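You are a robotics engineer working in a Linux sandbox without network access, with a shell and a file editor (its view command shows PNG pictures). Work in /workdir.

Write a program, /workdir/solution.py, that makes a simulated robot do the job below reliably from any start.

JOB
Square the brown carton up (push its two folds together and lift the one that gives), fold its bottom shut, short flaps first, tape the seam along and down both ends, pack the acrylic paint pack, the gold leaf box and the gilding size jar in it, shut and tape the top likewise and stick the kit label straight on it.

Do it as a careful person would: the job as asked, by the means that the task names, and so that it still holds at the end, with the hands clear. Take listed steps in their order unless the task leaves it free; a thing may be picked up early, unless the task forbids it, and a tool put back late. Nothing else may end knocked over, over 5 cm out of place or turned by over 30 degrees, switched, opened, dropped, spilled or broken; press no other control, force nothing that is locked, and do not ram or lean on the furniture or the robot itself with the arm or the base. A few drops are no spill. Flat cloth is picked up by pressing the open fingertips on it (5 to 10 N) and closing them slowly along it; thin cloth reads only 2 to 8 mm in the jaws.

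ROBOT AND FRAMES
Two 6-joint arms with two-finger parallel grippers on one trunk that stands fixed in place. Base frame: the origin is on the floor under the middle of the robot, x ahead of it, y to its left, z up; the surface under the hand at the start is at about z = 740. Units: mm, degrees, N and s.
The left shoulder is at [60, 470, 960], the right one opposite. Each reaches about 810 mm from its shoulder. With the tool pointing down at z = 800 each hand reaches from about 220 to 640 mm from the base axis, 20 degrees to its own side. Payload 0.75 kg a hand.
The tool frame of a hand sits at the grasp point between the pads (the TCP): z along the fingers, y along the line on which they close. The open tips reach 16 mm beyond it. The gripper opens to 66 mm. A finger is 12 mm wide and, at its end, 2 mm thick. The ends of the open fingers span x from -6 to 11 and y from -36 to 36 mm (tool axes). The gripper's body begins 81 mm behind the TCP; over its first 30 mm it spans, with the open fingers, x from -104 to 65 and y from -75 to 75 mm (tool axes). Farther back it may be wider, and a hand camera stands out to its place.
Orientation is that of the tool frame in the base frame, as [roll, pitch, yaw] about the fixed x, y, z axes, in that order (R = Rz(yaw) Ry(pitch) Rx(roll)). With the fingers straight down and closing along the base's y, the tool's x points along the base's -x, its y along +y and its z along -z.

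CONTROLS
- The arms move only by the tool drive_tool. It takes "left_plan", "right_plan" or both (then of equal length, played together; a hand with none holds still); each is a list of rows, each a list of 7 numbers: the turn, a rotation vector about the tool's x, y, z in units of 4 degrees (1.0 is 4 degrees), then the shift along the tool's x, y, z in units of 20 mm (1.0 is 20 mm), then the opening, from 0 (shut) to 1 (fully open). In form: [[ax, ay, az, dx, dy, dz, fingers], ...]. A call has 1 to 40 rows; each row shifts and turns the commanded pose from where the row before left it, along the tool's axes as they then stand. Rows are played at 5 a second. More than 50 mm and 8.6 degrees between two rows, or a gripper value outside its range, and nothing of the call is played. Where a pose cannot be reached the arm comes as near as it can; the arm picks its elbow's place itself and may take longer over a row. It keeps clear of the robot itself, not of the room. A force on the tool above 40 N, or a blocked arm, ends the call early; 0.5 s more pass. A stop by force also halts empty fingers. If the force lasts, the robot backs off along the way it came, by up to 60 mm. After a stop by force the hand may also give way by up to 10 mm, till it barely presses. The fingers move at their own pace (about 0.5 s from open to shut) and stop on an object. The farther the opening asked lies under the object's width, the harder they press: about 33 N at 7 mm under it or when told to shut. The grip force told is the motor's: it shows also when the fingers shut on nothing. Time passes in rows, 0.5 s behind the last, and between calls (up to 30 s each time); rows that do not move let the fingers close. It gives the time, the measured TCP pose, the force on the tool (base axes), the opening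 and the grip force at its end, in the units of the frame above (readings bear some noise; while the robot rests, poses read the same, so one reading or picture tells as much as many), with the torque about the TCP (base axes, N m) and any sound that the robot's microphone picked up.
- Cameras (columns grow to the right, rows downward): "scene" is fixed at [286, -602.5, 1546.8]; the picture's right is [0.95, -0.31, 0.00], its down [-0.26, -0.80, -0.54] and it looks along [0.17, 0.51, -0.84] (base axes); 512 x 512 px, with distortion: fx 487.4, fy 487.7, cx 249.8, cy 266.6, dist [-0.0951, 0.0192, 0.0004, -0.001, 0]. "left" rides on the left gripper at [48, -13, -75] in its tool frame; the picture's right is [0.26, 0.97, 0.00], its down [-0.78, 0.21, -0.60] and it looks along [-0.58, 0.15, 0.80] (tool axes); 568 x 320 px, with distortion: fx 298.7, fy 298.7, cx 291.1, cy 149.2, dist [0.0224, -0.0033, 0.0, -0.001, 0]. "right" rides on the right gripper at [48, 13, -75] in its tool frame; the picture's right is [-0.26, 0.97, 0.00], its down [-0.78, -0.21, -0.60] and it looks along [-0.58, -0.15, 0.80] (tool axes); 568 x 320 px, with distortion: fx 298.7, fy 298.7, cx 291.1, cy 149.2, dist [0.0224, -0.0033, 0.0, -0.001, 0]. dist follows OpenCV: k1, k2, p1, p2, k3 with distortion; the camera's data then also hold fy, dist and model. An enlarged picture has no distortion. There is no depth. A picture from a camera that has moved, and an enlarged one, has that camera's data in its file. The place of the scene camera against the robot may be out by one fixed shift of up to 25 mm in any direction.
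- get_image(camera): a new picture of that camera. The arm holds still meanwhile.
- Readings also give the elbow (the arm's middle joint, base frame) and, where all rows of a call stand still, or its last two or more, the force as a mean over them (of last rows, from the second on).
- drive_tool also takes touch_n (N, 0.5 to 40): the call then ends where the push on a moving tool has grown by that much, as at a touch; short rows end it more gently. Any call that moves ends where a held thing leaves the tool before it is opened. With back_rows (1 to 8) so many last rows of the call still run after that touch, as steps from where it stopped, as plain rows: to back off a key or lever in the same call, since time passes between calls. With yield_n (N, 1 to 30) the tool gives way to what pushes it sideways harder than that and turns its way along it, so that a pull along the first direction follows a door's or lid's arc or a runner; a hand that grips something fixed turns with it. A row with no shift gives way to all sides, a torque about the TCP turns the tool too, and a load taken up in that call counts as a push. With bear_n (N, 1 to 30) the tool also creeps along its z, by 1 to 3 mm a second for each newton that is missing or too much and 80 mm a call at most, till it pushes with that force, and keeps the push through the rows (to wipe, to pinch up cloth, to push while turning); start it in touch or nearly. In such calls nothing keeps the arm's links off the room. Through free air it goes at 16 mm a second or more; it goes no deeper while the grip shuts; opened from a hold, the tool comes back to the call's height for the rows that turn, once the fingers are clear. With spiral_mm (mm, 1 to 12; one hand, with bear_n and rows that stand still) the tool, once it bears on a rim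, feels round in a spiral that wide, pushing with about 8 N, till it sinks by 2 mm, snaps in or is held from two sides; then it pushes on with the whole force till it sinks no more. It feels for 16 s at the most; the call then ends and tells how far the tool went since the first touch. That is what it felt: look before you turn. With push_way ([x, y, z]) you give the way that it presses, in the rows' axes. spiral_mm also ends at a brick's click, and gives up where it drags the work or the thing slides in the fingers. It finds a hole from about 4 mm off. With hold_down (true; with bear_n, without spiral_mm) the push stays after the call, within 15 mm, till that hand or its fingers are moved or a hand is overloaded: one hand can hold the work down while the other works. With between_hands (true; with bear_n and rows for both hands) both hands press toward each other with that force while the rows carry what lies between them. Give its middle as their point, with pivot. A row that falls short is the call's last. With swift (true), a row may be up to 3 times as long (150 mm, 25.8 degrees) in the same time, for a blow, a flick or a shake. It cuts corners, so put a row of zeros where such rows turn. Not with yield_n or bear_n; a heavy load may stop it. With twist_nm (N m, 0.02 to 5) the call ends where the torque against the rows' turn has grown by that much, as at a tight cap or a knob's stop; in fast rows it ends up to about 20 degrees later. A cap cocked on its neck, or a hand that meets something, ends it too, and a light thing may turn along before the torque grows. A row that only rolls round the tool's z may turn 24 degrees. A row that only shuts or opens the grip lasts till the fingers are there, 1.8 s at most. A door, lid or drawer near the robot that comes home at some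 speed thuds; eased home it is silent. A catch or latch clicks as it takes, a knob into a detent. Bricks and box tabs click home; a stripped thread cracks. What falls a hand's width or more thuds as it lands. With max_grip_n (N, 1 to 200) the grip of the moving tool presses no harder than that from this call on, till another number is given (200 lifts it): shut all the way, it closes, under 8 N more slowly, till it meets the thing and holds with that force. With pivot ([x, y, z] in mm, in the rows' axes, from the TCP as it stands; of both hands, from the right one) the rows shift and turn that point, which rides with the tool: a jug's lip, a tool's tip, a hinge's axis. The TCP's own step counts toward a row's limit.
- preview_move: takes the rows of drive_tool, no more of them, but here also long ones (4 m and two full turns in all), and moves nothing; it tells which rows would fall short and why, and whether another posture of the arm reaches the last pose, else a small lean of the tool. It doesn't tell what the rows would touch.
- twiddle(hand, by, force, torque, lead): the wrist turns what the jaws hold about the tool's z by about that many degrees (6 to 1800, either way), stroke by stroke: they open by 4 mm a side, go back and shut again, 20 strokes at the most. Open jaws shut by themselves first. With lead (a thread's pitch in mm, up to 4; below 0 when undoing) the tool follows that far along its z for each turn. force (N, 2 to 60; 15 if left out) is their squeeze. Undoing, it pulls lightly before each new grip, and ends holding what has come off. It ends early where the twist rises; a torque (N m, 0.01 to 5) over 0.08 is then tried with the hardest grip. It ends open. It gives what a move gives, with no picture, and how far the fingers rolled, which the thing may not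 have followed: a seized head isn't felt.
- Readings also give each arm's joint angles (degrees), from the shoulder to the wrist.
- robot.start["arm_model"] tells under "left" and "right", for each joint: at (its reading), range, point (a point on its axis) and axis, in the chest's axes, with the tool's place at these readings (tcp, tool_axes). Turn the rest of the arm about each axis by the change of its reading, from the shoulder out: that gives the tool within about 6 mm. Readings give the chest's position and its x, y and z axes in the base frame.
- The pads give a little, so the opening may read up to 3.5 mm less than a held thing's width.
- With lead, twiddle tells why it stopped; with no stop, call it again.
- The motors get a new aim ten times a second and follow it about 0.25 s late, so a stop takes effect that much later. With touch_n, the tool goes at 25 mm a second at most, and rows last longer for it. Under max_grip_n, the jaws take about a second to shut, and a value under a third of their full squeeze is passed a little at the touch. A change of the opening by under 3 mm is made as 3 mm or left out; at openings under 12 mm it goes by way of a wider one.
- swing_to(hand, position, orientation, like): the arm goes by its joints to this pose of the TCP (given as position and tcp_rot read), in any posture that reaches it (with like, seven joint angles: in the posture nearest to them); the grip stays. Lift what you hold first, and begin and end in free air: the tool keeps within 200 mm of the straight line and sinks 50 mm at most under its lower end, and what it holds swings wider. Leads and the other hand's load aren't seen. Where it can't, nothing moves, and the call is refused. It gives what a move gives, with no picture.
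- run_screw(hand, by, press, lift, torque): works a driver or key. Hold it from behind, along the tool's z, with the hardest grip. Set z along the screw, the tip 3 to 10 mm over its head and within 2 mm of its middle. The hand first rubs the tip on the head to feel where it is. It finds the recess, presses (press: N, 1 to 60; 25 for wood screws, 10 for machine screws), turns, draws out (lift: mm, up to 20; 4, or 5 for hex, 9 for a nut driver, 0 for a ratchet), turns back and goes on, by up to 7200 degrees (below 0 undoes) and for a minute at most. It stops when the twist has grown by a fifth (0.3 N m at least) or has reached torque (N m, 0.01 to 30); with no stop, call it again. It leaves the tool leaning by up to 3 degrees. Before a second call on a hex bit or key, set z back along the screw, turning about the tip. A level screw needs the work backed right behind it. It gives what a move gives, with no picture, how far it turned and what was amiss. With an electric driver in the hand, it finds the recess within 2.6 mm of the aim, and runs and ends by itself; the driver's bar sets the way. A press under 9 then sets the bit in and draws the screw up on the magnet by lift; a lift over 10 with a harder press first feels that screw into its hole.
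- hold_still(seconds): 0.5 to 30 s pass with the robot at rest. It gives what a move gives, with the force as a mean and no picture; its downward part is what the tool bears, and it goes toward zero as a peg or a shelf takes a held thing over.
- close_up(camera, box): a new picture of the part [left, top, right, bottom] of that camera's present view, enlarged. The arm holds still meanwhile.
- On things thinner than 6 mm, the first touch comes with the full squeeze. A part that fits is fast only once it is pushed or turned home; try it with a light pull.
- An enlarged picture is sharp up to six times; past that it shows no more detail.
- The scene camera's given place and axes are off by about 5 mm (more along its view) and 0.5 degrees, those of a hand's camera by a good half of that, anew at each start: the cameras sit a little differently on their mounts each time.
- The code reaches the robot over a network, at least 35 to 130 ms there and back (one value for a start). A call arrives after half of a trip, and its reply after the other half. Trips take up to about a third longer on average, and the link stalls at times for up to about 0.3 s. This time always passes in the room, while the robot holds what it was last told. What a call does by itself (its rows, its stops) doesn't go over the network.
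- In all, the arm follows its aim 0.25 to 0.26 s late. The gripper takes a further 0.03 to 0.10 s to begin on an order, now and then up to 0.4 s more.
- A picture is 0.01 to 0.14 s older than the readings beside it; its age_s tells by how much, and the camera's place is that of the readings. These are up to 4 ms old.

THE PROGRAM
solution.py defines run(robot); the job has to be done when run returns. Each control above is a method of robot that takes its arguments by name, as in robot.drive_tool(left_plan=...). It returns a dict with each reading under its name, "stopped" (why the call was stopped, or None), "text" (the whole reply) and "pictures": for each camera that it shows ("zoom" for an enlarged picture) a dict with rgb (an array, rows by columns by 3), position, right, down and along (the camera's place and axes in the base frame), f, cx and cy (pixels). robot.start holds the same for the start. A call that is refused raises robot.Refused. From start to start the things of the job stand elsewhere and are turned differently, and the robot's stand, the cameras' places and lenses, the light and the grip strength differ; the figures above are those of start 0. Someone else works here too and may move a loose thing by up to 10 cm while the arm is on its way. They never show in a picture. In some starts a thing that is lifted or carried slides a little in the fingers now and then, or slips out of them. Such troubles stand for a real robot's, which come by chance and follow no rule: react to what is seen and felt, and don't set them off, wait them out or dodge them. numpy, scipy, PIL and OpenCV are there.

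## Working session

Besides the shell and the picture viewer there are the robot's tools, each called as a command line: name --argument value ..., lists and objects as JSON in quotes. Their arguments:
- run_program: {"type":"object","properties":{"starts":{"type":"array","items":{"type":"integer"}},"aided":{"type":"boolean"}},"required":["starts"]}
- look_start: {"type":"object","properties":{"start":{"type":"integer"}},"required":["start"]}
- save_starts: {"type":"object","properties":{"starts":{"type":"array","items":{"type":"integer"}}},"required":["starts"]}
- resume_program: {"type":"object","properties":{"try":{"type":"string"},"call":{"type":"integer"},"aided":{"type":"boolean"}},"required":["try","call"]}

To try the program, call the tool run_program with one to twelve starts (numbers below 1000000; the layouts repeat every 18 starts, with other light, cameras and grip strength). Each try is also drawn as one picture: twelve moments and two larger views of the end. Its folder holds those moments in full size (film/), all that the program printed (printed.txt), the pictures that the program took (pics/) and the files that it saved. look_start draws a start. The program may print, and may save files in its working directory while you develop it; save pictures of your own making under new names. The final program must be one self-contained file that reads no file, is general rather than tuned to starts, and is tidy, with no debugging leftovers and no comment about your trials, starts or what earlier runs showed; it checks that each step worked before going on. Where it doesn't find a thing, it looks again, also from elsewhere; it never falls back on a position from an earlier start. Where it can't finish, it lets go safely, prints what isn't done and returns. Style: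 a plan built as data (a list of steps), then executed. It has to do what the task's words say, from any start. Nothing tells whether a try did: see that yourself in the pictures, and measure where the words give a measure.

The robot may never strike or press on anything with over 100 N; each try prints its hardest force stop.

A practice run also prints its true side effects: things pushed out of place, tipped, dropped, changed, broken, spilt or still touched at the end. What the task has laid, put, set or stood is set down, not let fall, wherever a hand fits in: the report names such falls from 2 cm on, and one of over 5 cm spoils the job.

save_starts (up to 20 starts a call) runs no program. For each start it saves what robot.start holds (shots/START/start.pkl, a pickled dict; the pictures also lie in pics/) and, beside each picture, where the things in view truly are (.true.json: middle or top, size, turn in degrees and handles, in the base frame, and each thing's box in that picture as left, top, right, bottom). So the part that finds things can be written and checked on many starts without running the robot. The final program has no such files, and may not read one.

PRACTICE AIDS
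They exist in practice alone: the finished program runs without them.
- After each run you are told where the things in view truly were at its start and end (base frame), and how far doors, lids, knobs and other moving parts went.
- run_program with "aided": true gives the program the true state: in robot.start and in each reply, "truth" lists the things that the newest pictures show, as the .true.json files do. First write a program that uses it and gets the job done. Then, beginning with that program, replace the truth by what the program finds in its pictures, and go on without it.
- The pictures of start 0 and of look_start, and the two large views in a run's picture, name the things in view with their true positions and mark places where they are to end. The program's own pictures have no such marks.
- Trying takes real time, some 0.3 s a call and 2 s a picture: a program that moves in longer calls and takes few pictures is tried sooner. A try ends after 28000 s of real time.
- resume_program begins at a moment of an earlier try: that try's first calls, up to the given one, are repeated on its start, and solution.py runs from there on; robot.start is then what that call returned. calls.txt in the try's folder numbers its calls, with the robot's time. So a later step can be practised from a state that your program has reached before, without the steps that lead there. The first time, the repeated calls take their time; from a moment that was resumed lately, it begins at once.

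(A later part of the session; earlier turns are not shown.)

View /workdir/v/a.jpg

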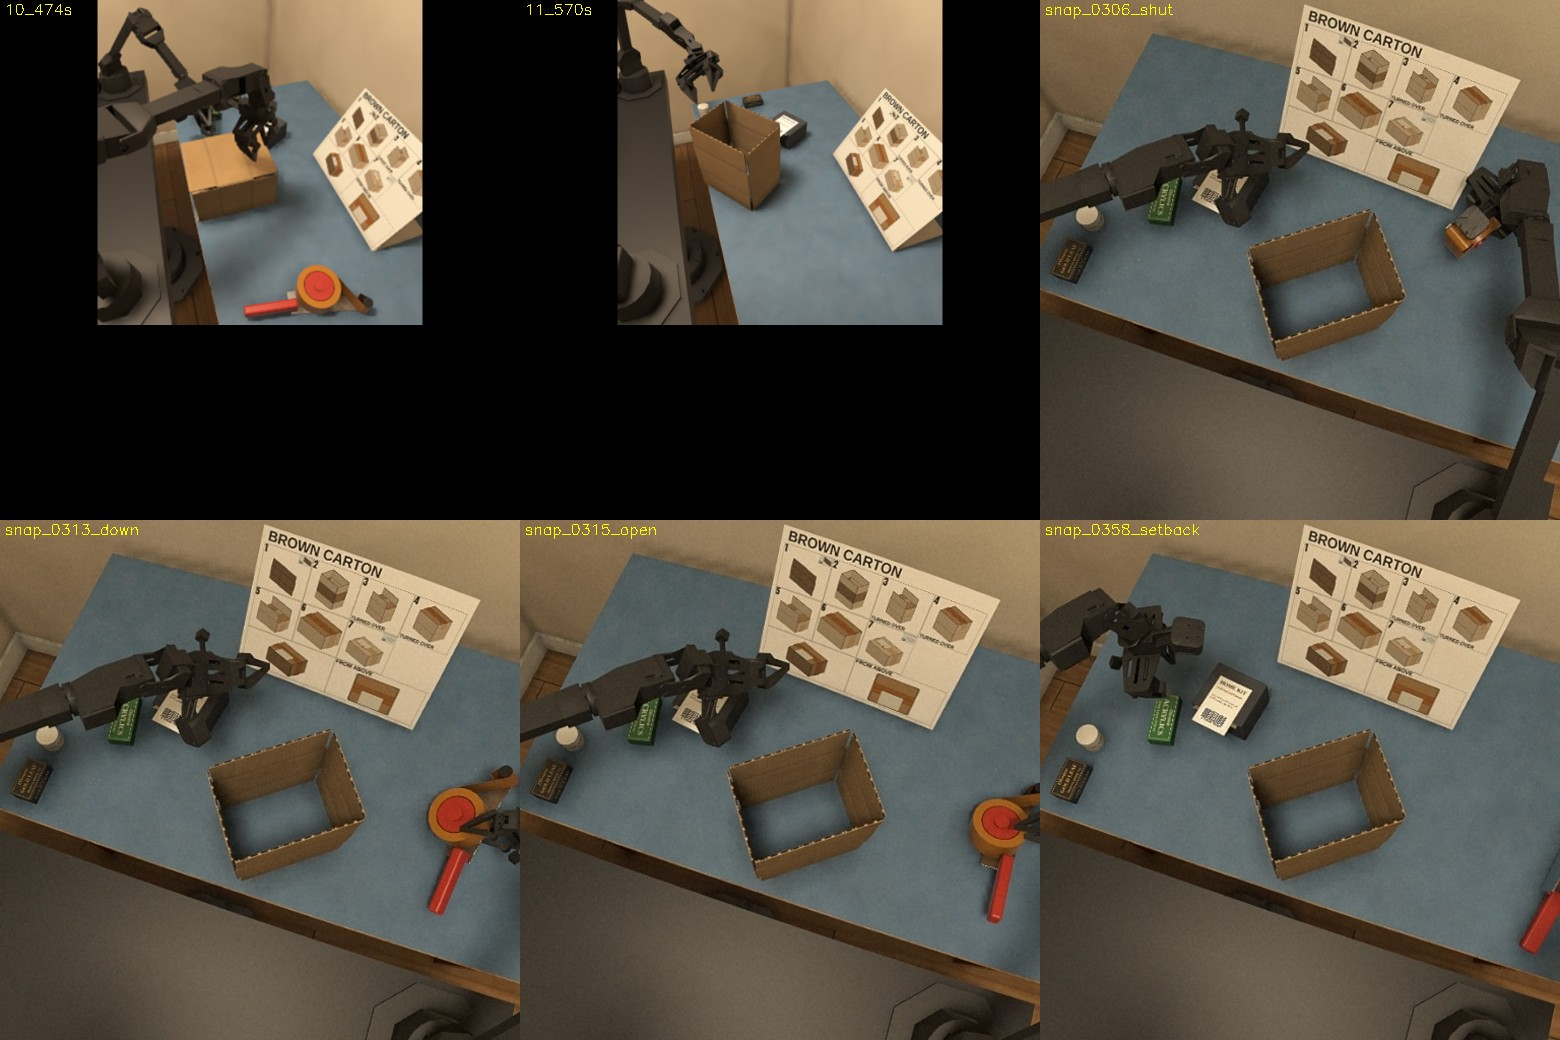

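```bash
cd /workdir; ls; ls src dev | head -80; wc -l src/s*.py
```

```text
__pycache__
dev
pics
runs
shots
solution.py
src
start0
v
dev:
007_start13.pkl
007_start8.pkl
col0.py
dry.py
e1.py
e10.py
e11.py
e12.py
e13.py
e14.py
e15.py
e16.py
e17.py
e18.py
e2.py
e3.py
e4.py
e5.py
e6.py
e7.py
e8.py
e9.py
final_v1.py
final_v2.py
final_v3.py
grid.py
gun0.py
gun1.py
kin.py
lay.py
lib0.py
lib1.py
mk.sh
p.sh
s040.pkl
s042.pkl
s043.pkl
s044.pkl
s046.pkl
sheet.py
src_v1
src_v10
src_v11
src_v12
src_v13
src_v14
src_v2
src_v3
src_v4
src_v5
src_v6
src_v7
src_v8
src_v9
steps0.py
steps1.py
steps2.py
t.py
t2.py
t3.py
t4.py
t5.py
tape0.py
vis0.py
x

src:
build.sh
cfg.json
dev_common.py
dev_log.py
dry.py
final.sh
off.py
s1_geom.py
s2_arm.py
s3_world.py
s4_1pic.py
s4_2eyes.py
   196 src/s1_geom.py
   507 src/s2_arm.py
   297 src/s3_world.py
   329 src/s4_1pic.py
   311 src/s4_2eyes.py
  1218 src/s5_steps.py
   160 src/s6_main.py
  3018 total
```

```bash
cd /workdir; grep -n "def \|^class " src/s5_steps.py src/s6_main.py | head -200
```

```text
src/s5_steps.py:3:class Grasp(NamedTuple):
src/s5_steps.py:13:    def holds(self):
src/s5_steps.py:17:class Job:
src/s5_steps.py:20:    def __init__(self, robot):
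src/s5_steps.py:30:    def begin(self, *tracks):
src/s5_steps.py:35:    def play(self, name, *tracks, **options):
src/s5_steps.py:38:    def close_in(self, *tracks):
src/s5_steps.py:42:    def approach(self, *tracks):
src/s5_steps.py:46:    def reach(self, thing, plan, what, hands=2):
src/s5_steps.py:69:    def pick_up(self, thing, grasp, track):
src/s5_steps.py:80:    def check_hold(self):
src/s5_steps.py:84:    def set_down(self, track):
src/s5_steps.py:96:    def transfer(self, thing, plan, what):
src/s5_steps.py:102:    def put_back(self):
src/s5_steps.py:109:    def draw_back(self, arm):
src/s5_steps.py:120:    def notice_loss(self):
src/s5_steps.py:131:    def let_go(self):
src/s5_steps.py:148:class Move(NamedTuple):
src/s5_steps.py:157:    def spare(self):
src/s5_steps.py:160:    def carton_balls(self):
src/s5_steps.py:164:    def heeding(self, room, leaves=False):
src/s5_steps.py:175:    def touches(self, item):
src/s5_steps.py:181:def best_track(arm, variants, room, **how):
src/s5_steps.py:185:def feasible(option, what, least=0.0):
src/s5_steps.py:190:def pick_track(grasp, poses, room, lift=80):
src/s5_steps.py:192:    def legs(pose):
src/s5_steps.py:193:        def key(opening, up=0, **how):
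src/s5_steps.py:202:def put_track(grasp, pose, room, clear=80, slide=0):
src/s5_steps.py:204:    def key(opening, up=0, out=0, **how):
src/s5_steps.py:217:def work_room(scene):
src/s5_steps.py:222:def make_way(job, *moves):
src/s5_steps.py:234:class Hold(NamedTuple):
src/s5_steps.py:243:def carrying(hold, way):
src/s5_steps.py:247:    def key(stage, gap=0, lift=0, pressed=0, pull=NOWHERE, **how):
src/s5_steps.py:260:def carry_move(job, carton, way, left_ways, right_ways):
src/s5_steps.py:270:def carry(job, move, pinched=False):
src/s5_steps.py:281:def level_ways(first, last):
src/s5_steps.py:296:def pressed_flat(carton):
src/s5_steps.py:301:def drag_move(job, carton, goal):
src/s5_steps.py:305:    def ways(side, pull, spots, way):
src/s5_steps.py:315:def trailing(pose, spots):
src/s5_steps.py:325:def fetch_move(job, carton, misplacement):
src/s5_steps.py:330:    def option(spots):
src/s5_steps.py:342:def tow_move(job, carton, goal):
src/s5_steps.py:345:    def legs(side, style, way):
src/s5_steps.py:349:        def key(pose, angle, grip=0, out=0, **how):
src/s5_steps.py:365:def lift_move(job, carton, goal):
src/s5_steps.py:380:    def ways(side):
src/s5_steps.py:389:def relocate(job, mover, goals, work, what):
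src/s5_steps.py:391:    def option(goal):
src/s5_steps.py:405:def turning_places(scene):
src/s5_steps.py:411:def sealing_places(scene):
src/s5_steps.py:417:def packing_places(scene):
src/s5_steps.py:422:def tip_move(job, carton, places):
src/s5_steps.py:426:def set_carton(job, standing, places, work):
src/s5_steps.py:434:def standing_move(job, carton):
src/s5_steps.py:451:def backing_legs(carton, stages, roll):
src/s5_steps.py:455:    def key(angle=carton.shear, push=0, press=5, off=0, up=0, **how):
src/s5_steps.py:470:def prising_legs(carton, stages, dip, roll):
src/s5_steps.py:475:    def key(angle=carton.shear, push=0, press=0, off=0, up=0, **how):
src/s5_steps.py:489:def straddling_legs(carton, rise, dip, roll):
src/s5_steps.py:493:    def key(angle, push=0, press=0, wider=0, out=0, rows=3):
src/s5_steps.py:513:def shearing_move(job, carton, widest, stages, ways):
src/s5_steps.py:524:def opening_move(job, carton):
src/s5_steps.py:531:def square_move(job, carton):
src/s5_steps.py:537:def erecting_move(job, carton):
src/s5_steps.py:549:def lay_carton_ready(job):
src/s5_steps.py:553:    def misplacement(base):
src/s5_steps.py:568:def open_carton(job):
src/s5_steps.py:572:    def span():
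src/s5_steps.py:598:def square_carton(job):
src/s5_steps.py:618:def short_flap_move(job, carton):
src/s5_steps.py:623:    def legs(end, dip):
src/s5_steps.py:626:        def key(angle, radius, force=0, out=0, up=0, rows=1):
src/s5_steps.py:643:def fold_short_flaps(job):
src/s5_steps.py:652:def top_of(carton):
src/s5_steps.py:661:def flap_grip(pose, side, angle, pitch, roll):
src/s5_steps.py:668:def long_flap_legs(carton, side, last, pitch, roll, from_above):
src/s5_steps.py:671:    def key(angle, grip, out=0, up=0, **how):
src/s5_steps.py:681:def closing_move(job, carton):
src/s5_steps.py:685:    def holding(up, press=0, dip=90, **how):
src/s5_steps.py:688:    def covering(across, up, press=0, grip=1, rows=4):
src/s5_steps.py:704:def check_pinch(*arms):
src/s5_steps.py:708:def fold_long_flaps(job):
src/s5_steps.py:712:    def fold(track, wall, angle):
src/s5_steps.py:719:    def plan():
src/s5_steps.py:724:    def anew(index):
src/s5_steps.py:750:def cover_flaps(job):
src/s5_steps.py:758:def spread_move(job, carton, walls):
src/s5_steps.py:762:    def legs(side, wall, dip, roll):
src/s5_steps.py:763:        def key(angle, force=0, off=0, up=0, **how):
src/s5_steps.py:782:def spread_flaps(job, walls):
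src/s5_steps.py:798:def gun_grip(dip):
src/s5_steps.py:804:def gun_grasp(arm, dip):
src/s5_steps.py:811:def stroke_legs(carton, dip, bite):
src/s5_steps.py:821:    def key(along, up, slant, push=0, press=0, across=0, aside=0, **how):
src/s5_steps.py:825:    def seating(off, up=-20, along=-80, **how):
src/s5_steps.py:828:    def left_end(slant, push=5, away=-bite):
src/s5_steps.py:852:def stroke_move(job, carton):
src/s5_steps.py:855:    def option(dip):
src/s5_steps.py:864:def steadying_track(job, carton):
src/s5_steps.py:866:    def legs(toward, dip):
src/s5_steps.py:867:        def key(up, press=0, **how):
src/s5_steps.py:877:def sealing_move(job, carton):
src/s5_steps.py:889:def tape_shows(job):
src/s5_steps.py:906:def take_gun(job, dips):
src/s5_steps.py:910:    def option(dip):
src/s5_steps.py:920:def tape_seam(job):
src/s5_steps.py:929:    def corrected(end):
src/s5_steps.py:964:def toppling_move(job, home):
src/s5_steps.py:971:    def option(dip, turn):
src/s5_steps.py:982:def return_gun(job):
src/s5_steps.py:998:def tow_to_sealing(job):
src/s5_steps.py:1013:def item_grasps(arm, item, turns=(0,), tilts=(0, 14, -14, 26, -26)):
src/s5_steps.py:1023:def item_pick(item, grasp, room):
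src/s5_steps.py:1031:def free_poses(scene, item, moves):
src/s5_steps.py:1044:def aside_move(job, item, moves):
src/s5_steps.py:1045:    def option(grasp):
src/s5_steps.py:1055:def set_aside(job, items, moves):
src/s5_steps.py:1063:def slot_puts(job, carton, item, slots):
src/s5_steps.py:1075:def stowing_move(job, carton, item):
src/s5_steps.py:1079:    def option(grasp, put):
src/s5_steps.py:1085:def packing_move(job, carton):
src/s5_steps.py:1098:def pack_item(job, index):
src/s5_steps.py:1109:def item_shows(job, item):
src/s5_steps.py:1123:def peeling_legs(feeder, pinch):
src/s5_steps.py:1124:    def key(ahead, up, grip=0, dip=22, **how):
src/s5_steps.py:1134:def laying_legs(spot, pinch):
src/s5_steps.py:1138:    def key(angle, grip=0, out=0, up=0, **how):
src/s5_steps.py:1147:def dabbing_legs(spot, dip):
src/s5_steps.py:1148:    def dab(along):
src/s5_steps.py:1149:        def key(up, press=0, **how):
src/s5_steps.py:1160:def label_spot(carton):
src/s5_steps.py:1164:def label_move(job, carton):
src/s5_steps.py:1170:    def option(pinch):
src/s5_steps.py:1178:def make_room_for_label(job):
src/s5_steps.py:1187:def label_skew(job):
src/s5_steps.py:1197:def stick_label(job):
src/s5_steps.py:1214:def clear_hands(job):
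src/s6_main.py:3:def seen_carton(job, all_round=False):
src/s6_main.py:8:def is_squared(carton):
src/s6_main.py:12:def lies_ready(job):
src/s6_main.py:17:def is_open(job):
src/s6_main.py:21:def is_square(job):
src/s6_main.py:25:def is_set(job, standing, work):
src/s6_main.py:30:def stands_for_sealing(job):
src/s6_main.py:34:def is_turned(job):
src/s6_main.py:38:def is_top_up(job):
src/s6_main.py:42:def flaps_within(job, walls, least, most, all_round=False):
src/s6_main.py:47:def is_shut(job):
src/s6_main.py:55:def is_taped(job):
src/s6_main.py:60:def gun_is_back(job):
src/s6_main.py:64:def is_packed(job, index):
src/s6_main.py:70:def is_labelled(job):
src/s6_main.py:76:def hands_are_clear(job):
src/s6_main.py:82:class Step(NamedTuple):
src/s6_main.py:89:def sealing(end, placing):
src/s6_main.py:100:def spreading(kind, walls):
src/s6_main.py:130:def work_through(job, plan):
src/s6_main.py:153:def run(robot):
```

```bash
cd /workdir; cp -r src dev/src_v15; sed -n 1,235p src/s5_steps.py
```

```text
# ---------------------------------------------------------------------------- shared moves

class Grasp(NamedTuple):
    """How a hand holds a thing."""
    arm: Arm
    pose: np.ndarray    # of the hand, in the thing's frame
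    width: float
    opening: float      # with which the hand comes to the thing
    squeeze: float
    load: Load

    @property
    def holds(self):
        return self.arm.width > self.width - 4


class Job:
    """The robot at work, with what it knows and what it holds."""

    def __init__(self, robot):
        self.rig = Rig(robot)
        self.scene = Scene()
        self.eyes = Eyes(self.rig, self.scene)
        self.left, self.right = self.rig.arms
        self.held = None        # a thing in hand, the grasp, and the pose it was taken from
        self.homes = {}         # where things that have slipped were taken from
        self.holds_flaps = False    # which spring open when they are let go
        self.retries = 0        # of the present step

    def begin(self, *tracks):
        """Bring the arms to the starts of their tracks."""
        for track in tracks:
            self.rig.travel(track.arm, track.rows[0, :6], self.scene.room(), track.rows[0, 6])

    def play(self, name, *tracks, **options):
        self.rig.play(*(track[name] for track in tracks), **options)

    def close_in(self, *tracks):
        self.play("near", *tracks)
        self.rig.settle(*(track.arm for track in tracks))

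    def approach(self, *tracks):
        self.begin(*tracks)
        self.close_in(*tracks)

    def reach(self, thing, plan, what, hands=2):
        """Plan a move, clear its way and bring the hands of its first tracks close to the thing;
        all over again if the thing then turns out to be elsewhere. One hand alone also follows a small shift."""
        if self.retries:
            self.eyes.find(thing)
        for attempt in range(6):
            move = feasible(plan(), what)
            if move.cartons and make_way(self, move):
                continue
            tracks, planned_for = move.tracks[:hands], origin(thing.pose)
            idle = self.rig.other(tracks[0].arm)
            if idle.is_free and ball_gaps(tracks[0].balls(), idle.body()).min() < (40 if hands == 2 else 150):
                self.eyes.rest(idle, origin(thing.pose))
            self.begin(*tracks)
            if self.eyes.confirm(thing, 2, attempt):
                self.close_in(*tracks)
                if self.eyes.confirm(thing, 5, attempt):
                    first = tracks[0].shifted(origin(thing.pose) - planned_for) if hands == 1 else tracks[0]
                    return move._replace(tracks=(first, *move.tracks[1:]))
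                self.rig.play(*(track["near"].reversed() for track in tracks))
            self.eyes.find(thing)
        raise Trouble(f"the {thing.name} does not stay in one place")

    def pick_up(self, thing, grasp, track):
        arm = grasp.arm
        self.play("in", track)
        require(np.linalg.norm(arm.miss) < 8, f"the hand does not get round the {thing.name}")
        self.play("shut", track, max_grip_n=grasp.squeeze)
        require(abs(arm.width - grasp.width) < 4, f"the jaws have missed the {thing.name}")
        self.held = thing, grasp, self.homes.pop(thing.name, arm.target @ invert(grasp.pose))
        arm.load, thing.pose = grasp.load, None
        self.play("lift", track)
        self.check_hold()

    def check_hold(self):
        thing, grasp, _ = self.held
        require(grasp.holds, f"the {thing.name} has slipped")

    def set_down(self, track):
        """Set down the thing in hand; returns its pose."""
        _, grasp, _ = self.held
        self.approach(track)
        self.check_hold()
        self.play("down", track)
        pose = grasp.arm.target @ invert(grasp.pose)
        self.held, grasp.arm.load = None, Load()
        self.play("open", track)
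        self.play("leave", track)
        return pose

    def transfer(self, thing, plan, what):
        """Pick a thing up and set it down, as the two tracks of the plan have it; returns its pose."""
        move = self.reach(thing, plan, what, hands=1)
        self.pick_up(thing, move.grasp, move.tracks[0])
        return self.set_down(move.tracks[1])

    def put_back(self):
        thing, grasp, home = self.held
        tracks = (put_track(grasp, shift(*aside) @ home, self.scene.room())
                  for aside in itertools.product((0, -20, 20), repeat=2))
        pose = self.set_down(feasible(first_possible(tracks), f"put the {thing.name} back", AT_A_PINCH))
        thing.pose = shift(*(origin(pose) - origin(home))[:2]) @ home

    def draw_back(self, arm):
        """Ease the hand's push, open it a little if it is empty, and take it up and back."""
        grip = arm.row[6] if arm.load.weight else min(1, (arm.width + 12) / JAWS)
        ways = ((50, 0), (40, 40), (0, 50), (0, 0))
        if not arm.load.weight and arm.row[6] == 0:
            ways = ((10, 60), (0, 40)) + ways
        legs = ({"away": [Key(arm.target, grip, rows=4), Key(shift(z=up) @ arm.target @ back(out), grip)]}
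                for up, out in ways)
        tracks = (Track(arm, way, Room([]), start=arm.row) for way in legs)
        self.play("away", feasible(first_possible(tracks), "draw back", -math.inf))

    def notice_loss(self):
        """If the thing in hand is gone, expect it under the hand; returns it if that is on the table."""
        if not self.held or self.held[1].holds:
            return None
        (thing, grasp, home), carton = self.held, self.scene.carton
        thing.pose = shift(*(origin(grasp.arm.pose) - origin(home @ grasp.pose))[:2]) @ home
        self.held, self.homes[thing.name], grasp.arm.load = None, home, Load()
        if isinstance(thing, Item) and carton.stands_on_bottom and carton.is_under(origin(thing.pose)):
            return thing.settle_in(carton, thing.pose)
        return thing

    def let_go(self):
        """Put back what is in hand, free both hands, and look for what has slipped."""
        lost = None
        for arm in (self.right, self.left):
            for _ in range(3):
                lost = self.notice_loss() or lost
                with suppress(Trouble):
                    self.draw_back(arm)
                    if self.held and self.held[1].arm is arm:
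                        self.put_back()
                    break
        if self.holds_flaps:
            self.scene.carton, self.holds_flaps = self.scene.carton.sprung(), False
        if lost:
            self.eyes.find(lost)


class Move(NamedTuple):
    """Tracks for the hands, and the shapes that the carton goes through meanwhile."""
    tracks: tuple
    cartons: tuple = ()
    limit: float = AMPLE
    grasp: Grasp = None
    cramps: Callable = None     # tells of an item whether it would be hard to get at afterwards

    @property
    def spare(self):
        return min([self.limit] + [track.spare for track in self.tracks])

    def carton_balls(self):
        return np.array([as_balls(np.vstack([panel.dots(25) for panel in carton.boxes()]))
                         for carton in self.cartons])

    def heeding(self, room, leaves=False):
        """The move, rated also by how near the carton comes to the things in the room. If it leaves
        its place, a tight start does not count against it."""
        if self.spare <= 0:
            return self
        balls = self.carton_balls()
        gap = gaps(balls, room.boxes)
        gap += leaves * max(0, AMPLE - gap[0]) * np.minimum(1, np.linspace(2, 0, len(gap)))
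        return self._replace(limit=min(self.limit, leeway(gap.min() + 2),
                                       room.loose_gaps(balls[1:] if len(balls) > 1 else balls).min() - 3))

    def touches(self, item):
        balls = [track.balls() for track in self.tracks] + [self.carton_balls()] * bool(self.cartons)
        return (min(gaps(each, [item.box()]).min() for each in balls) < IN_THE_WAY
                or bool(self.cramps and self.cramps(item)))


def best_track(arm, variants, room, **how):
    return best_of(Track(arm, legs, room, **how) for legs in variants)


def feasible(option, what, least=0.0):
    require(option is not None and option.spare > least, f"no room or reach to {what}")
    return option


def pick_track(grasp, poses, room, lift=80):
    """The best way to take a thing from above, as if it had one of these poses."""
    def legs(pose):
        def key(opening, up=0, **how):
            return Key(shift(z=up) @ pose @ grasp.pose, opening, **how)

        return {"near": [key(grasp.opening, 90), key(grasp.opening, 40)], "in": [key(grasp.opening, pace=10)],
                "shut": [key(0), key(0, rows=7)], "lift": [key(0, lift, pace=15)]}

    return best_track(grasp.arm, map(legs, poses), room, may_flip=False)


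def put_track(grasp, pose, room, clear=80, slide=0):
    """A way to set a thing down; the open fingers `slide` out from under one that leans on them."""
    def key(opening, up=0, out=0, **how):
        return Key(shift(z=up) @ pose @ grasp.pose @ back(out), opening, **how)

    held, loose = grasp.width / JAWS, min(1, (grasp.width + 10) / JAWS)
    legs = {"near": [key(held, clear), key(held, 14)], "down": [key(held, 1, pace=4)],
            "open": [key(loose, rows=3)] + [key(loose, 0, slide, pace=6)] * bool(slide),
            "leave": [key(loose, clear + 10, slide, pace=15)]}
    track = Track(grasp.arm, legs, room, load=grasp.load, may_flip=False)
    if track.rows is not None:
        track.rows[:track.spans["down"][-1].stop, 6] = 0
    return track


def work_room(scene):
    """The obstacles for work on the carton."""
    return Room(scene.boxes(scene.carton, *scene.items), [item.box() for item in scene.loose_items()])


def make_way(job, *moves):
    """Set aside the loose items that lie in the way of these moves; tells if there were any."""
    for count in range(2 * len(job.scene.items)):
        blocking = [item for item in job.scene.loose_items() if any(m.touches(item) for m in moves)]
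        if not blocking:
            return count > 0
        set_aside(job, blocking, moves)
    raise Trouble("things remain in the way")


# ---------------------------------------------------------------------------- moving the carton

class Hold(NamedTuple):
    """A hand on the carton: its pose (or one for each stage), opening and push in the carton's frame."""
```

```bash
cd /workdir; sed -n 790,1012p src/s5_steps.py; cat src/s6_main.py
```

```text
# ---------------------------------------------------------------------------- taping

# Angles between fingers and handle: for taping, and once the gun has sagged against the palm.
GUN_DIPS, SAGGED_DIP = (45.0, 50.0, 55.0), 33.0
TAB = 36.0      # how far down each end the roller goes


def gun_grip(dip):
    """The hand in the gun's frame. The pads' middle is on the handle's axis, or else the gun
    would swivel whenever it yields in the jaws."""
    return shift(-40, -18, 0) @ aim(0, dip, 180) @ shift(z=PADS)


def gun_grasp(arm, dip):
    sagged, gun = invert(gun_grip(SAGGED_DIP)), invert(gun_grip(dip))
    load = Load(np.vstack([place_balls(each, GUN_BALLS) for each in (sagged, gun)]),
                GUN_WEIGHT, place(gun, GUN_CENTRE), place(gun, ROLLER))
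    return Grasp(arm, gun_grip(dip), 21.8, .55, HARDEST, load)


def stroke_legs(carton, dip, bite):
    """The gun's nose is laid against the near wall, which undoes any sag. The roller then goes up
    the right end, along the seam and down the left end, and the gun tips forward to cut the tape.

    The gun yields in the jaws, so the roller is aimed `bite` deep into the ends; at the left end,
    the yielding takes it lower and nearer than it is aimed.
    """
    top, corner = top_of(carton) @ shift(z=CARD / 2), LENGTH / 2 + CARD
    side, grip, sag = corner + ROLLER_RADIUS, gun_grip(dip), 3.2 * (dip - SAGGED_DIP)

    def key(along, up, slant, push=0, press=0, across=0, aside=0, **how):
        gun = top @ shift(along, across, up) @ rot_y(-slant) @ rot_x(-90) @ shift(*-ROLLER)
        return Key(gun @ grip, 0, top[:3, :3] @ (push, -aside, -press), **how)

    def seating(off, up=-20, along=-80, **how):
        return key(along, up, -85, across=WIDTH / 2 + CARD + GUN_HEIGHT + ROLLER[2] + off, **how)

    def left_end(slant, push=5, away=-bite):
        blade = (rot_y(-slant) @ rot_x(-90))[0, :3] @ (BLADE - ROLLER)
        up = np.interp(slant, (-155, -120), (18, 10)) - TAB
        return key(corner + max(ROLLER_RADIUS, -blade) + away, up, slant, -push, across=-6, pace=3)

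    rising = bite + 5 - side
    return {
        "near": [seating(sag + 20, 30), seating(sag + 12)],
        "seat": [seating(0, aside=1, pace=6), seating(0, aside=1, rows=3)],
        "round": [seating(20), seating(20, along=-side - 35), key(-side - 35, -30, -85, across=40),
                  key(-side - 20, -TAB, -85)],
        "start": [key(-side, -TAB, -85, pace=6), key(rising, -TAB, -85, 8, rows=6),
                  key(rising, -6, -90, 8, pace=4)]
        + [key(along - corner, up, -90, push, press, rows=2) for along, up, push, press in (
            (0, 8, 3, 0), (1, 18, 2, 0), (3, 28, 1, 0), (16, 26, 0, 0), (25, 15, 0, 8))],
        "roll": [key(-50, ROLLER_RADIUS, -89, 1, 8, pace=6), key(0, ROLLER_RADIUS, -94, 0, 8, pace=8)],
        "finish": [key(30, ROLLER_RADIUS, -95, 2, 8, pace=8)]
        + [key(*point, pace=4) for point in (
            (corner - 4, ROLLER_RADIUS, -130, 2, 5), (corner + 8, 11, -136, 2, 4), (side + 6, 2, -142, 1, 2),
            (side + 4, -6, -146, 0, 2), (side - bite, -10, -155, -5, 2, -6))]
        + [left_end(slant) for slant in range(-155, -117, 3)],
        "leave": [left_end(-118, 0, 40)._replace(pace=8), key(side + 45, 20, -115)]}


def stroke_move(job, carton):
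    scene = job.scene

    def option(dip):
        grasp = gun_grasp(job.right, dip)
        load = replace(grasp.load, balls=place_balls(invert(grasp.pose), GUN_BALLS))
        return Move((Track(job.right, stroke_legs(carton, dip, 7 + 3 * (job.retries % 2)),
                           scene.room(scene.carton, scene.gun, *scene.items), load=load),), grasp=grasp), dip

    return best_of(map(option, GUN_DIPS), lambda pair: min(2 * pair[0].spare, AMPLE))


def steadying_track(job, carton):
    """The left hand holds the carton down, off to the side where the gun will pass."""
    def legs(toward, dip):
        def key(up, press=0, **how):
            return Key(top_of(carton) @ shift(60, -58, up) @ aim(toward, dip), 0, -press * Z, **how)

        return {"near": [key(40), key(30)], "press": [key(9), key(9, 26, rows=5)],
                "leave": [key(9, rows=3), key(40)]}

    return first_fair(Track(job.left, legs(*style), work_room(job.scene))
                      for style in ((122, 37), (130, 37), (138, 39), (140, 46)))


def sealing_move(job, carton):
    """All that it still takes to shut and tape the carton where it stands, to rate the place."""
    *folding, cover = closing_move(job, carton).tracks
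    tracks, shut = (cover,), carton
    if carton.flaps[0].min() < 70:
        tracks += (*folding, *short_flap_move(job, carton).tracks)
        shut = carton.at(shift(5, 15) @ carton.pose @ rot_z(-5))
    if Move(tracks).spare > 0:
        tracks += (steadying_track(job, shut), *stroke_move(job, shut)[0].tracks)
    return Move(tracks, (carton,)).heeding(work_room(job.scene))


def tape_shows(job):
    """Whether tape shows along the seam and down both ends; each hand looks from its own end."""
    top, end = top_of(job.scene.carton), LENGTH / 2 + CARD
    stations = [*itertools.product((end, -end), (-12, -30)), *((x, CARD / 2) for x in range(-90, 91, 36))]
    points = place(top, [(x, y + dy, z) for x, z in stations for y in (0, -52, 52)
                         for dy in (-5, 0, 5)]).reshape(-1, 3, 3, 3)
    (along, up), found = np.transpose(stations), np.zeros(len(stations), bool)
    for arm in job.rig.arms:
        own = arm.side * along > 0
        for picture in job.eyes.inspect(arm, place(top, (arm.side * end, 0, -15)), top[:3, :3] @ (arm.side, 0, .7)):
            warmth = picture.warmth(points).mean(-1)
            found |= (own | (up > 0)) & (warmth[:, 0] > np.fmax(warmth[:, 1], warmth[:, 2]) + .12)
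            if found[own].all():
                break
    return found.all()


def take_gun(job, dips):
    """Pick up the gun with one of these angles between fingers and handle."""
    gun = job.scene.gun

    def option(dip):
        grasp = gun_grasp(job.right, dip)
        handle = shift(*origin(grasp.pose))
        askew = (gun.pose @ handle @ rot_z(turn) @ invert(handle) for turn in (0, 6, -6, 12, -12))
        return Move((pick_track(grasp, askew, job.scene.room(gun), 100),), grasp=grasp)

    move = job.reach(gun, lambda: best_of(map(option, dips)), "take the tape gun", hands=1)
    job.pick_up(gun, move.grasp, move.tracks[0])


def tape_seam(job):
    scene, arm = job.scene, job.right
    if job.left.is_free:
        cover_flaps(job)
        job.eyes.update(scene.carton)
    move, dip = stroke_move(job, scene.carton)
    stroke, grip = feasible(move, "tape the seam").tracks[0], move.grasp.pose
    planned_for = scene.carton.pose

    def corrected(end):
        """The stroke, moved by as much as the gun has slid in the jaws and that end of the carton has
        shifted. A small slide is hard to measure and counts for less."""
        job.check_hold()
        job.eyes.update(scene.carton)
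        roller = place(job.eyes.in_hand(scene.gun, arm, grip).thing.pose, ROLLER)
        slide = roller - place(arm.pose @ invert(grip), ROLLER)
        require(np.linalg.norm(slide) < 40, "the tape gun sits askew in the jaws")
        spot, trust = end * LENGTH / 2 * X, np.clip(np.linalg.norm(slide) / 20, .5, 1)
        return stroke.shifted(place(scene.carton.pose, spot) - place(planned_for, spot) - trust * slide)

    take_gun(job, (dip, 44, 41))
    job.approach(stroke)
    job.check_hold()
    job.play("seat", stroke)
    job.play("round", stroke)
    job.rig.settle(arm)
    start = corrected(-1)
    job.play("start", start)
    job.play("roll", start)
    if np.linalg.norm(arm.miss) > 20:
        job.rig.play(start["roll"].reversed())
        raise Trouble("the tape gun has caught on a flap")
    job.holds_flaps = False
    job.draw_back(job.left)
    steady = feasible(steadying_track(job, scene.carton), "hold the carton", AT_A_PINCH)
    job.approach(steady)
    job.play("press", steady)
    finish = corrected(1)
    job.play("finish", finish)
    job.play("leave", finish)
    job.put_back()
    job.play("leave", steady)


def toppling_move(job, home):
    """Take a gun that stands on its edge by the roll, and set it down near its place, leaning far over."""
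    gun, foot = job.scene.gun, shift(0, -26, -GUN_HEIGHT)
    room, leaning = job.scene.room(gun), foot @ rot_x(50) @ invert(foot)
    spots = [shift(x, y) @ home @ shift(ROLL[0], 80) @ rot_z(turn)
             for y, x, turn in itertools.product((0, -60, 60, -120, 120), (0, -40, 40), (0, -30))]

    def option(dip, turn):
        grip = shift(-28, -1.5, 62 - GUN_HEIGHT) @ aim(0, dip, turn)
        held = invert(grip) @ ON_EDGE
        grasp = Grasp(job.right, grip, 54, 1.0, HARDEST,
                      Load(place_balls(held, GUN_BALLS), GUN_WEIGHT, place(held, GUN_CENTRE)))
        put = best_of(put_track(grasp, spot @ leaning, room, slide=65) for spot in spots)
        return Move((pick_track(grasp, [gun.pose], room), put), grasp=grasp)

    return best_of(itertools.starmap(option, itertools.product((90, 70, 110, 50, 130), (0, 180))))


def return_gun(job):
    """A gun that has slipped out of the hand is laid flat and taken back to its place."""
    gun, home = job.scene.gun, job.homes.get(job.scene.gun.name)
    if home is None:
        return
    job.eyes.find(gun)
    if gun.on_edge:
        pose = job.transfer(gun, lambda: toppling_move(job, home), "lay the tape gun flat")
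        gun.pose = shift(*place(pose, (-ROLL[0], 0, 40))[:2], TABLE + GUN_HEIGHT) @ rot_z(heading(pose) - 21)
        gun.shape, job.homes[gun.name] = GUN, home
        job.eyes.find(gun)
        require(not gun.on_edge, "the tape gun has not come to lie flat")
    take_gun(job, (55, 44, 70, 85, 100))
    job.put_back()


def tow_to_sealing(job):
    """While spread flaps bar the carton's ends, it is drawn along by its long flaps."""
    carton, mover = job.scene.carton, lift_move
    if carton.flaps[0, [LEFT, RIGHT]].min() < -12:
        carton, mover = carton.with_flaps((NEAR, FAR), -8), tow_move
    relocate(job, mover, [carton.moved_to(*p) for p in sealing_places(job.scene)], sealing_move,
             "shut and tape the carton")


# ---------------------------------------------------------------------------- the items

ITEM_GRIP, ITEM_BITE = 10.0, 14.0       # squeeze, and how far the fingertips reach down the sides
SNUG = 6.0      # how much nearer to other things than a hand an item may come


# ---------------------------------------------------------------------------- checks

def seen_carton(job, all_round=False):
    job.eyes.find(job.scene.carton, all_round)
    return job.scene.carton


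def is_squared(carton):
    return abs(carton.shear - 90) < 13


def lies_ready(job):
    carton = seen_carton(job)
    return is_squared(carton) or erecting_move(job, carton).spare > 0


def is_open(job):
    return seen_carton(job).shear >= GAPING


def is_square(job):
    return is_squared(seen_carton(job))


def is_set(job, standing, work):
    carton = seen_carton(job)
    return carton.stands == standing and work(job, carton).spare > 0


def stands_for_sealing(job):
    return is_set(job, True, sealing_move)


def is_turned(job):
    return is_set(job, False, standing_move) or job.scene.carton.stands_on_bottom


def is_top_up(job):
    return is_set(job, True, packing_move) and job.scene.carton.stands_on_bottom


def flaps_within(job, walls, least, most, all_round=False):
    angles = seen_carton(job, all_round).flaps[0, list(walls)]
    return least < angles.min() and angles.max() < most


def is_shut(job):
    """Whether all flaps are down; a hand that holds them has to bear on both sides of the seam."""
    if not flaps_within(job, range(4), 70, 100):
        return False
    _, across, up = place(invert(top_of(job.scene.carton)), origin(job.left.pose))
    return job.left.is_free or (abs(across) < 19 and 0 < up < 20)


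def is_taped(job):
    seen_carton(job)
    return not job.holds_flaps and tape_shows(job) and is_shut(job)


def gun_is_back(job):
    return job.held is None and job.scene.gun.name not in job.homes


def is_packed(job, index):
    seen_carton(job)
    item = job.scene.items[index]
    return item.slot is not None and item_shows(job, item)


def is_labelled(job):
    seen_carton(job)
    skew = label_skew(job)
    return skew is not None and abs(skew) < 10


def hands_are_clear(job):
    return all(gaps(arm.body(), job.scene.boxes()) > 20 for arm in job.rig.arms)


# ---------------------------------------------------------------------------- the plan

class Step(NamedTuple):
    name: str
    do: Callable
    check: Callable
    anchor: bool = False    # after a setback, the work goes on from the last anchor


def sealing(end, placing):
    gun_in_place = Step("have the tape gun in its place", return_gun, gun_is_back, anchor=True)
    return [gun_in_place,
            placing,
            Step(f"fold the short {end} flaps", fold_short_flaps,
                 partial(flaps_within, walls=(LEFT, RIGHT), least=55, most=100, all_round=True)),
            Step(f"fold the long {end} flaps", fold_long_flaps, is_shut),
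            Step(f"tape the {end}", tape_seam, is_taped),
            gun_in_place]


def spreading(kind, walls):
    return Step(f"spread the {kind} flaps", partial(spread_flaps, walls=walls),
                partial(flaps_within, walls=walls, least=-90, most=-12))


PLAN = [
    Step("find the things", lambda job: job.eyes.survey(), lambda job: not job.scene.unseen, anchor=True),
    Step("lay the flat carton ready", lay_carton_ready, lies_ready, anchor=True),
    Step("push its folds together and lift the one that gives", open_carton, is_open),
    Step("square the carton up", square_carton, is_square),
    *sealing("bottom", Step("stand it bottom up",
                            partial(set_carton, standing=True, places=sealing_places, work=sealing_move),
                            stands_for_sealing)),
    Step("lay it on its side", partial(set_carton, standing=False, places=turning_places, work=standing_move),
         is_turned, anchor=True),
    Step("stand it top up", partial(set_carton, standing=True, places=packing_places, work=packing_move),
         is_top_up),
    spreading("long", (NEAR, FAR)),
    spreading("short", (LEFT, RIGHT)),
    *(Step(f"pack the {item.name}", partial(pack_item, index=index), partial(is_packed, index=index))
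      for index, item in enumerate(Scene().items)),
    *sealing("top", Step("draw it over for taping", tow_to_sealing, stands_for_sealing)),
    Step("make room for the label", make_room_for_label, partial(is_set, standing=True, work=label_move),
         anchor=True),
    Step("stick the label on", stick_label, is_labelled),
    Step("take the hands clear", clear_hands, hands_are_clear, anchor=True),
]
MOST_RETRIES = 5


def work_through(job, plan):
    """Carry out the steps, going back after setbacks; returns those that are not done."""
    index, begun, retries = 0, 0, [0] * len(plan)
    while index < len(plan):
        step, job.retries = plan[index], retries[index]
        try:
            if index >= begun or not step.check(job):
                begun = max(begun, index + 1)
                step.do(job)
                require(step.check(job), "it has not worked")
            index += 1
        except (Trouble, ValueError) as trouble:
            print(f"Setback at '{step.name}': {trouble}")
            with suppress(Trouble, ValueError):
                job.let_go()
            retries[index] += 1
            if retries[index] > MOST_RETRIES or job.held:
                break
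            while index and not plan[index].anchor:
                index -= 1
    return plan[index:]


def run(robot):
    job = Job(robot)
    undone = work_through(job, PLAN)
    if undone and job.scene.carton and not job.held:
        with suppress(Trouble, ValueError):
            clear_hands(job)
    for step in undone:
        print("Not done:", step.name)
```

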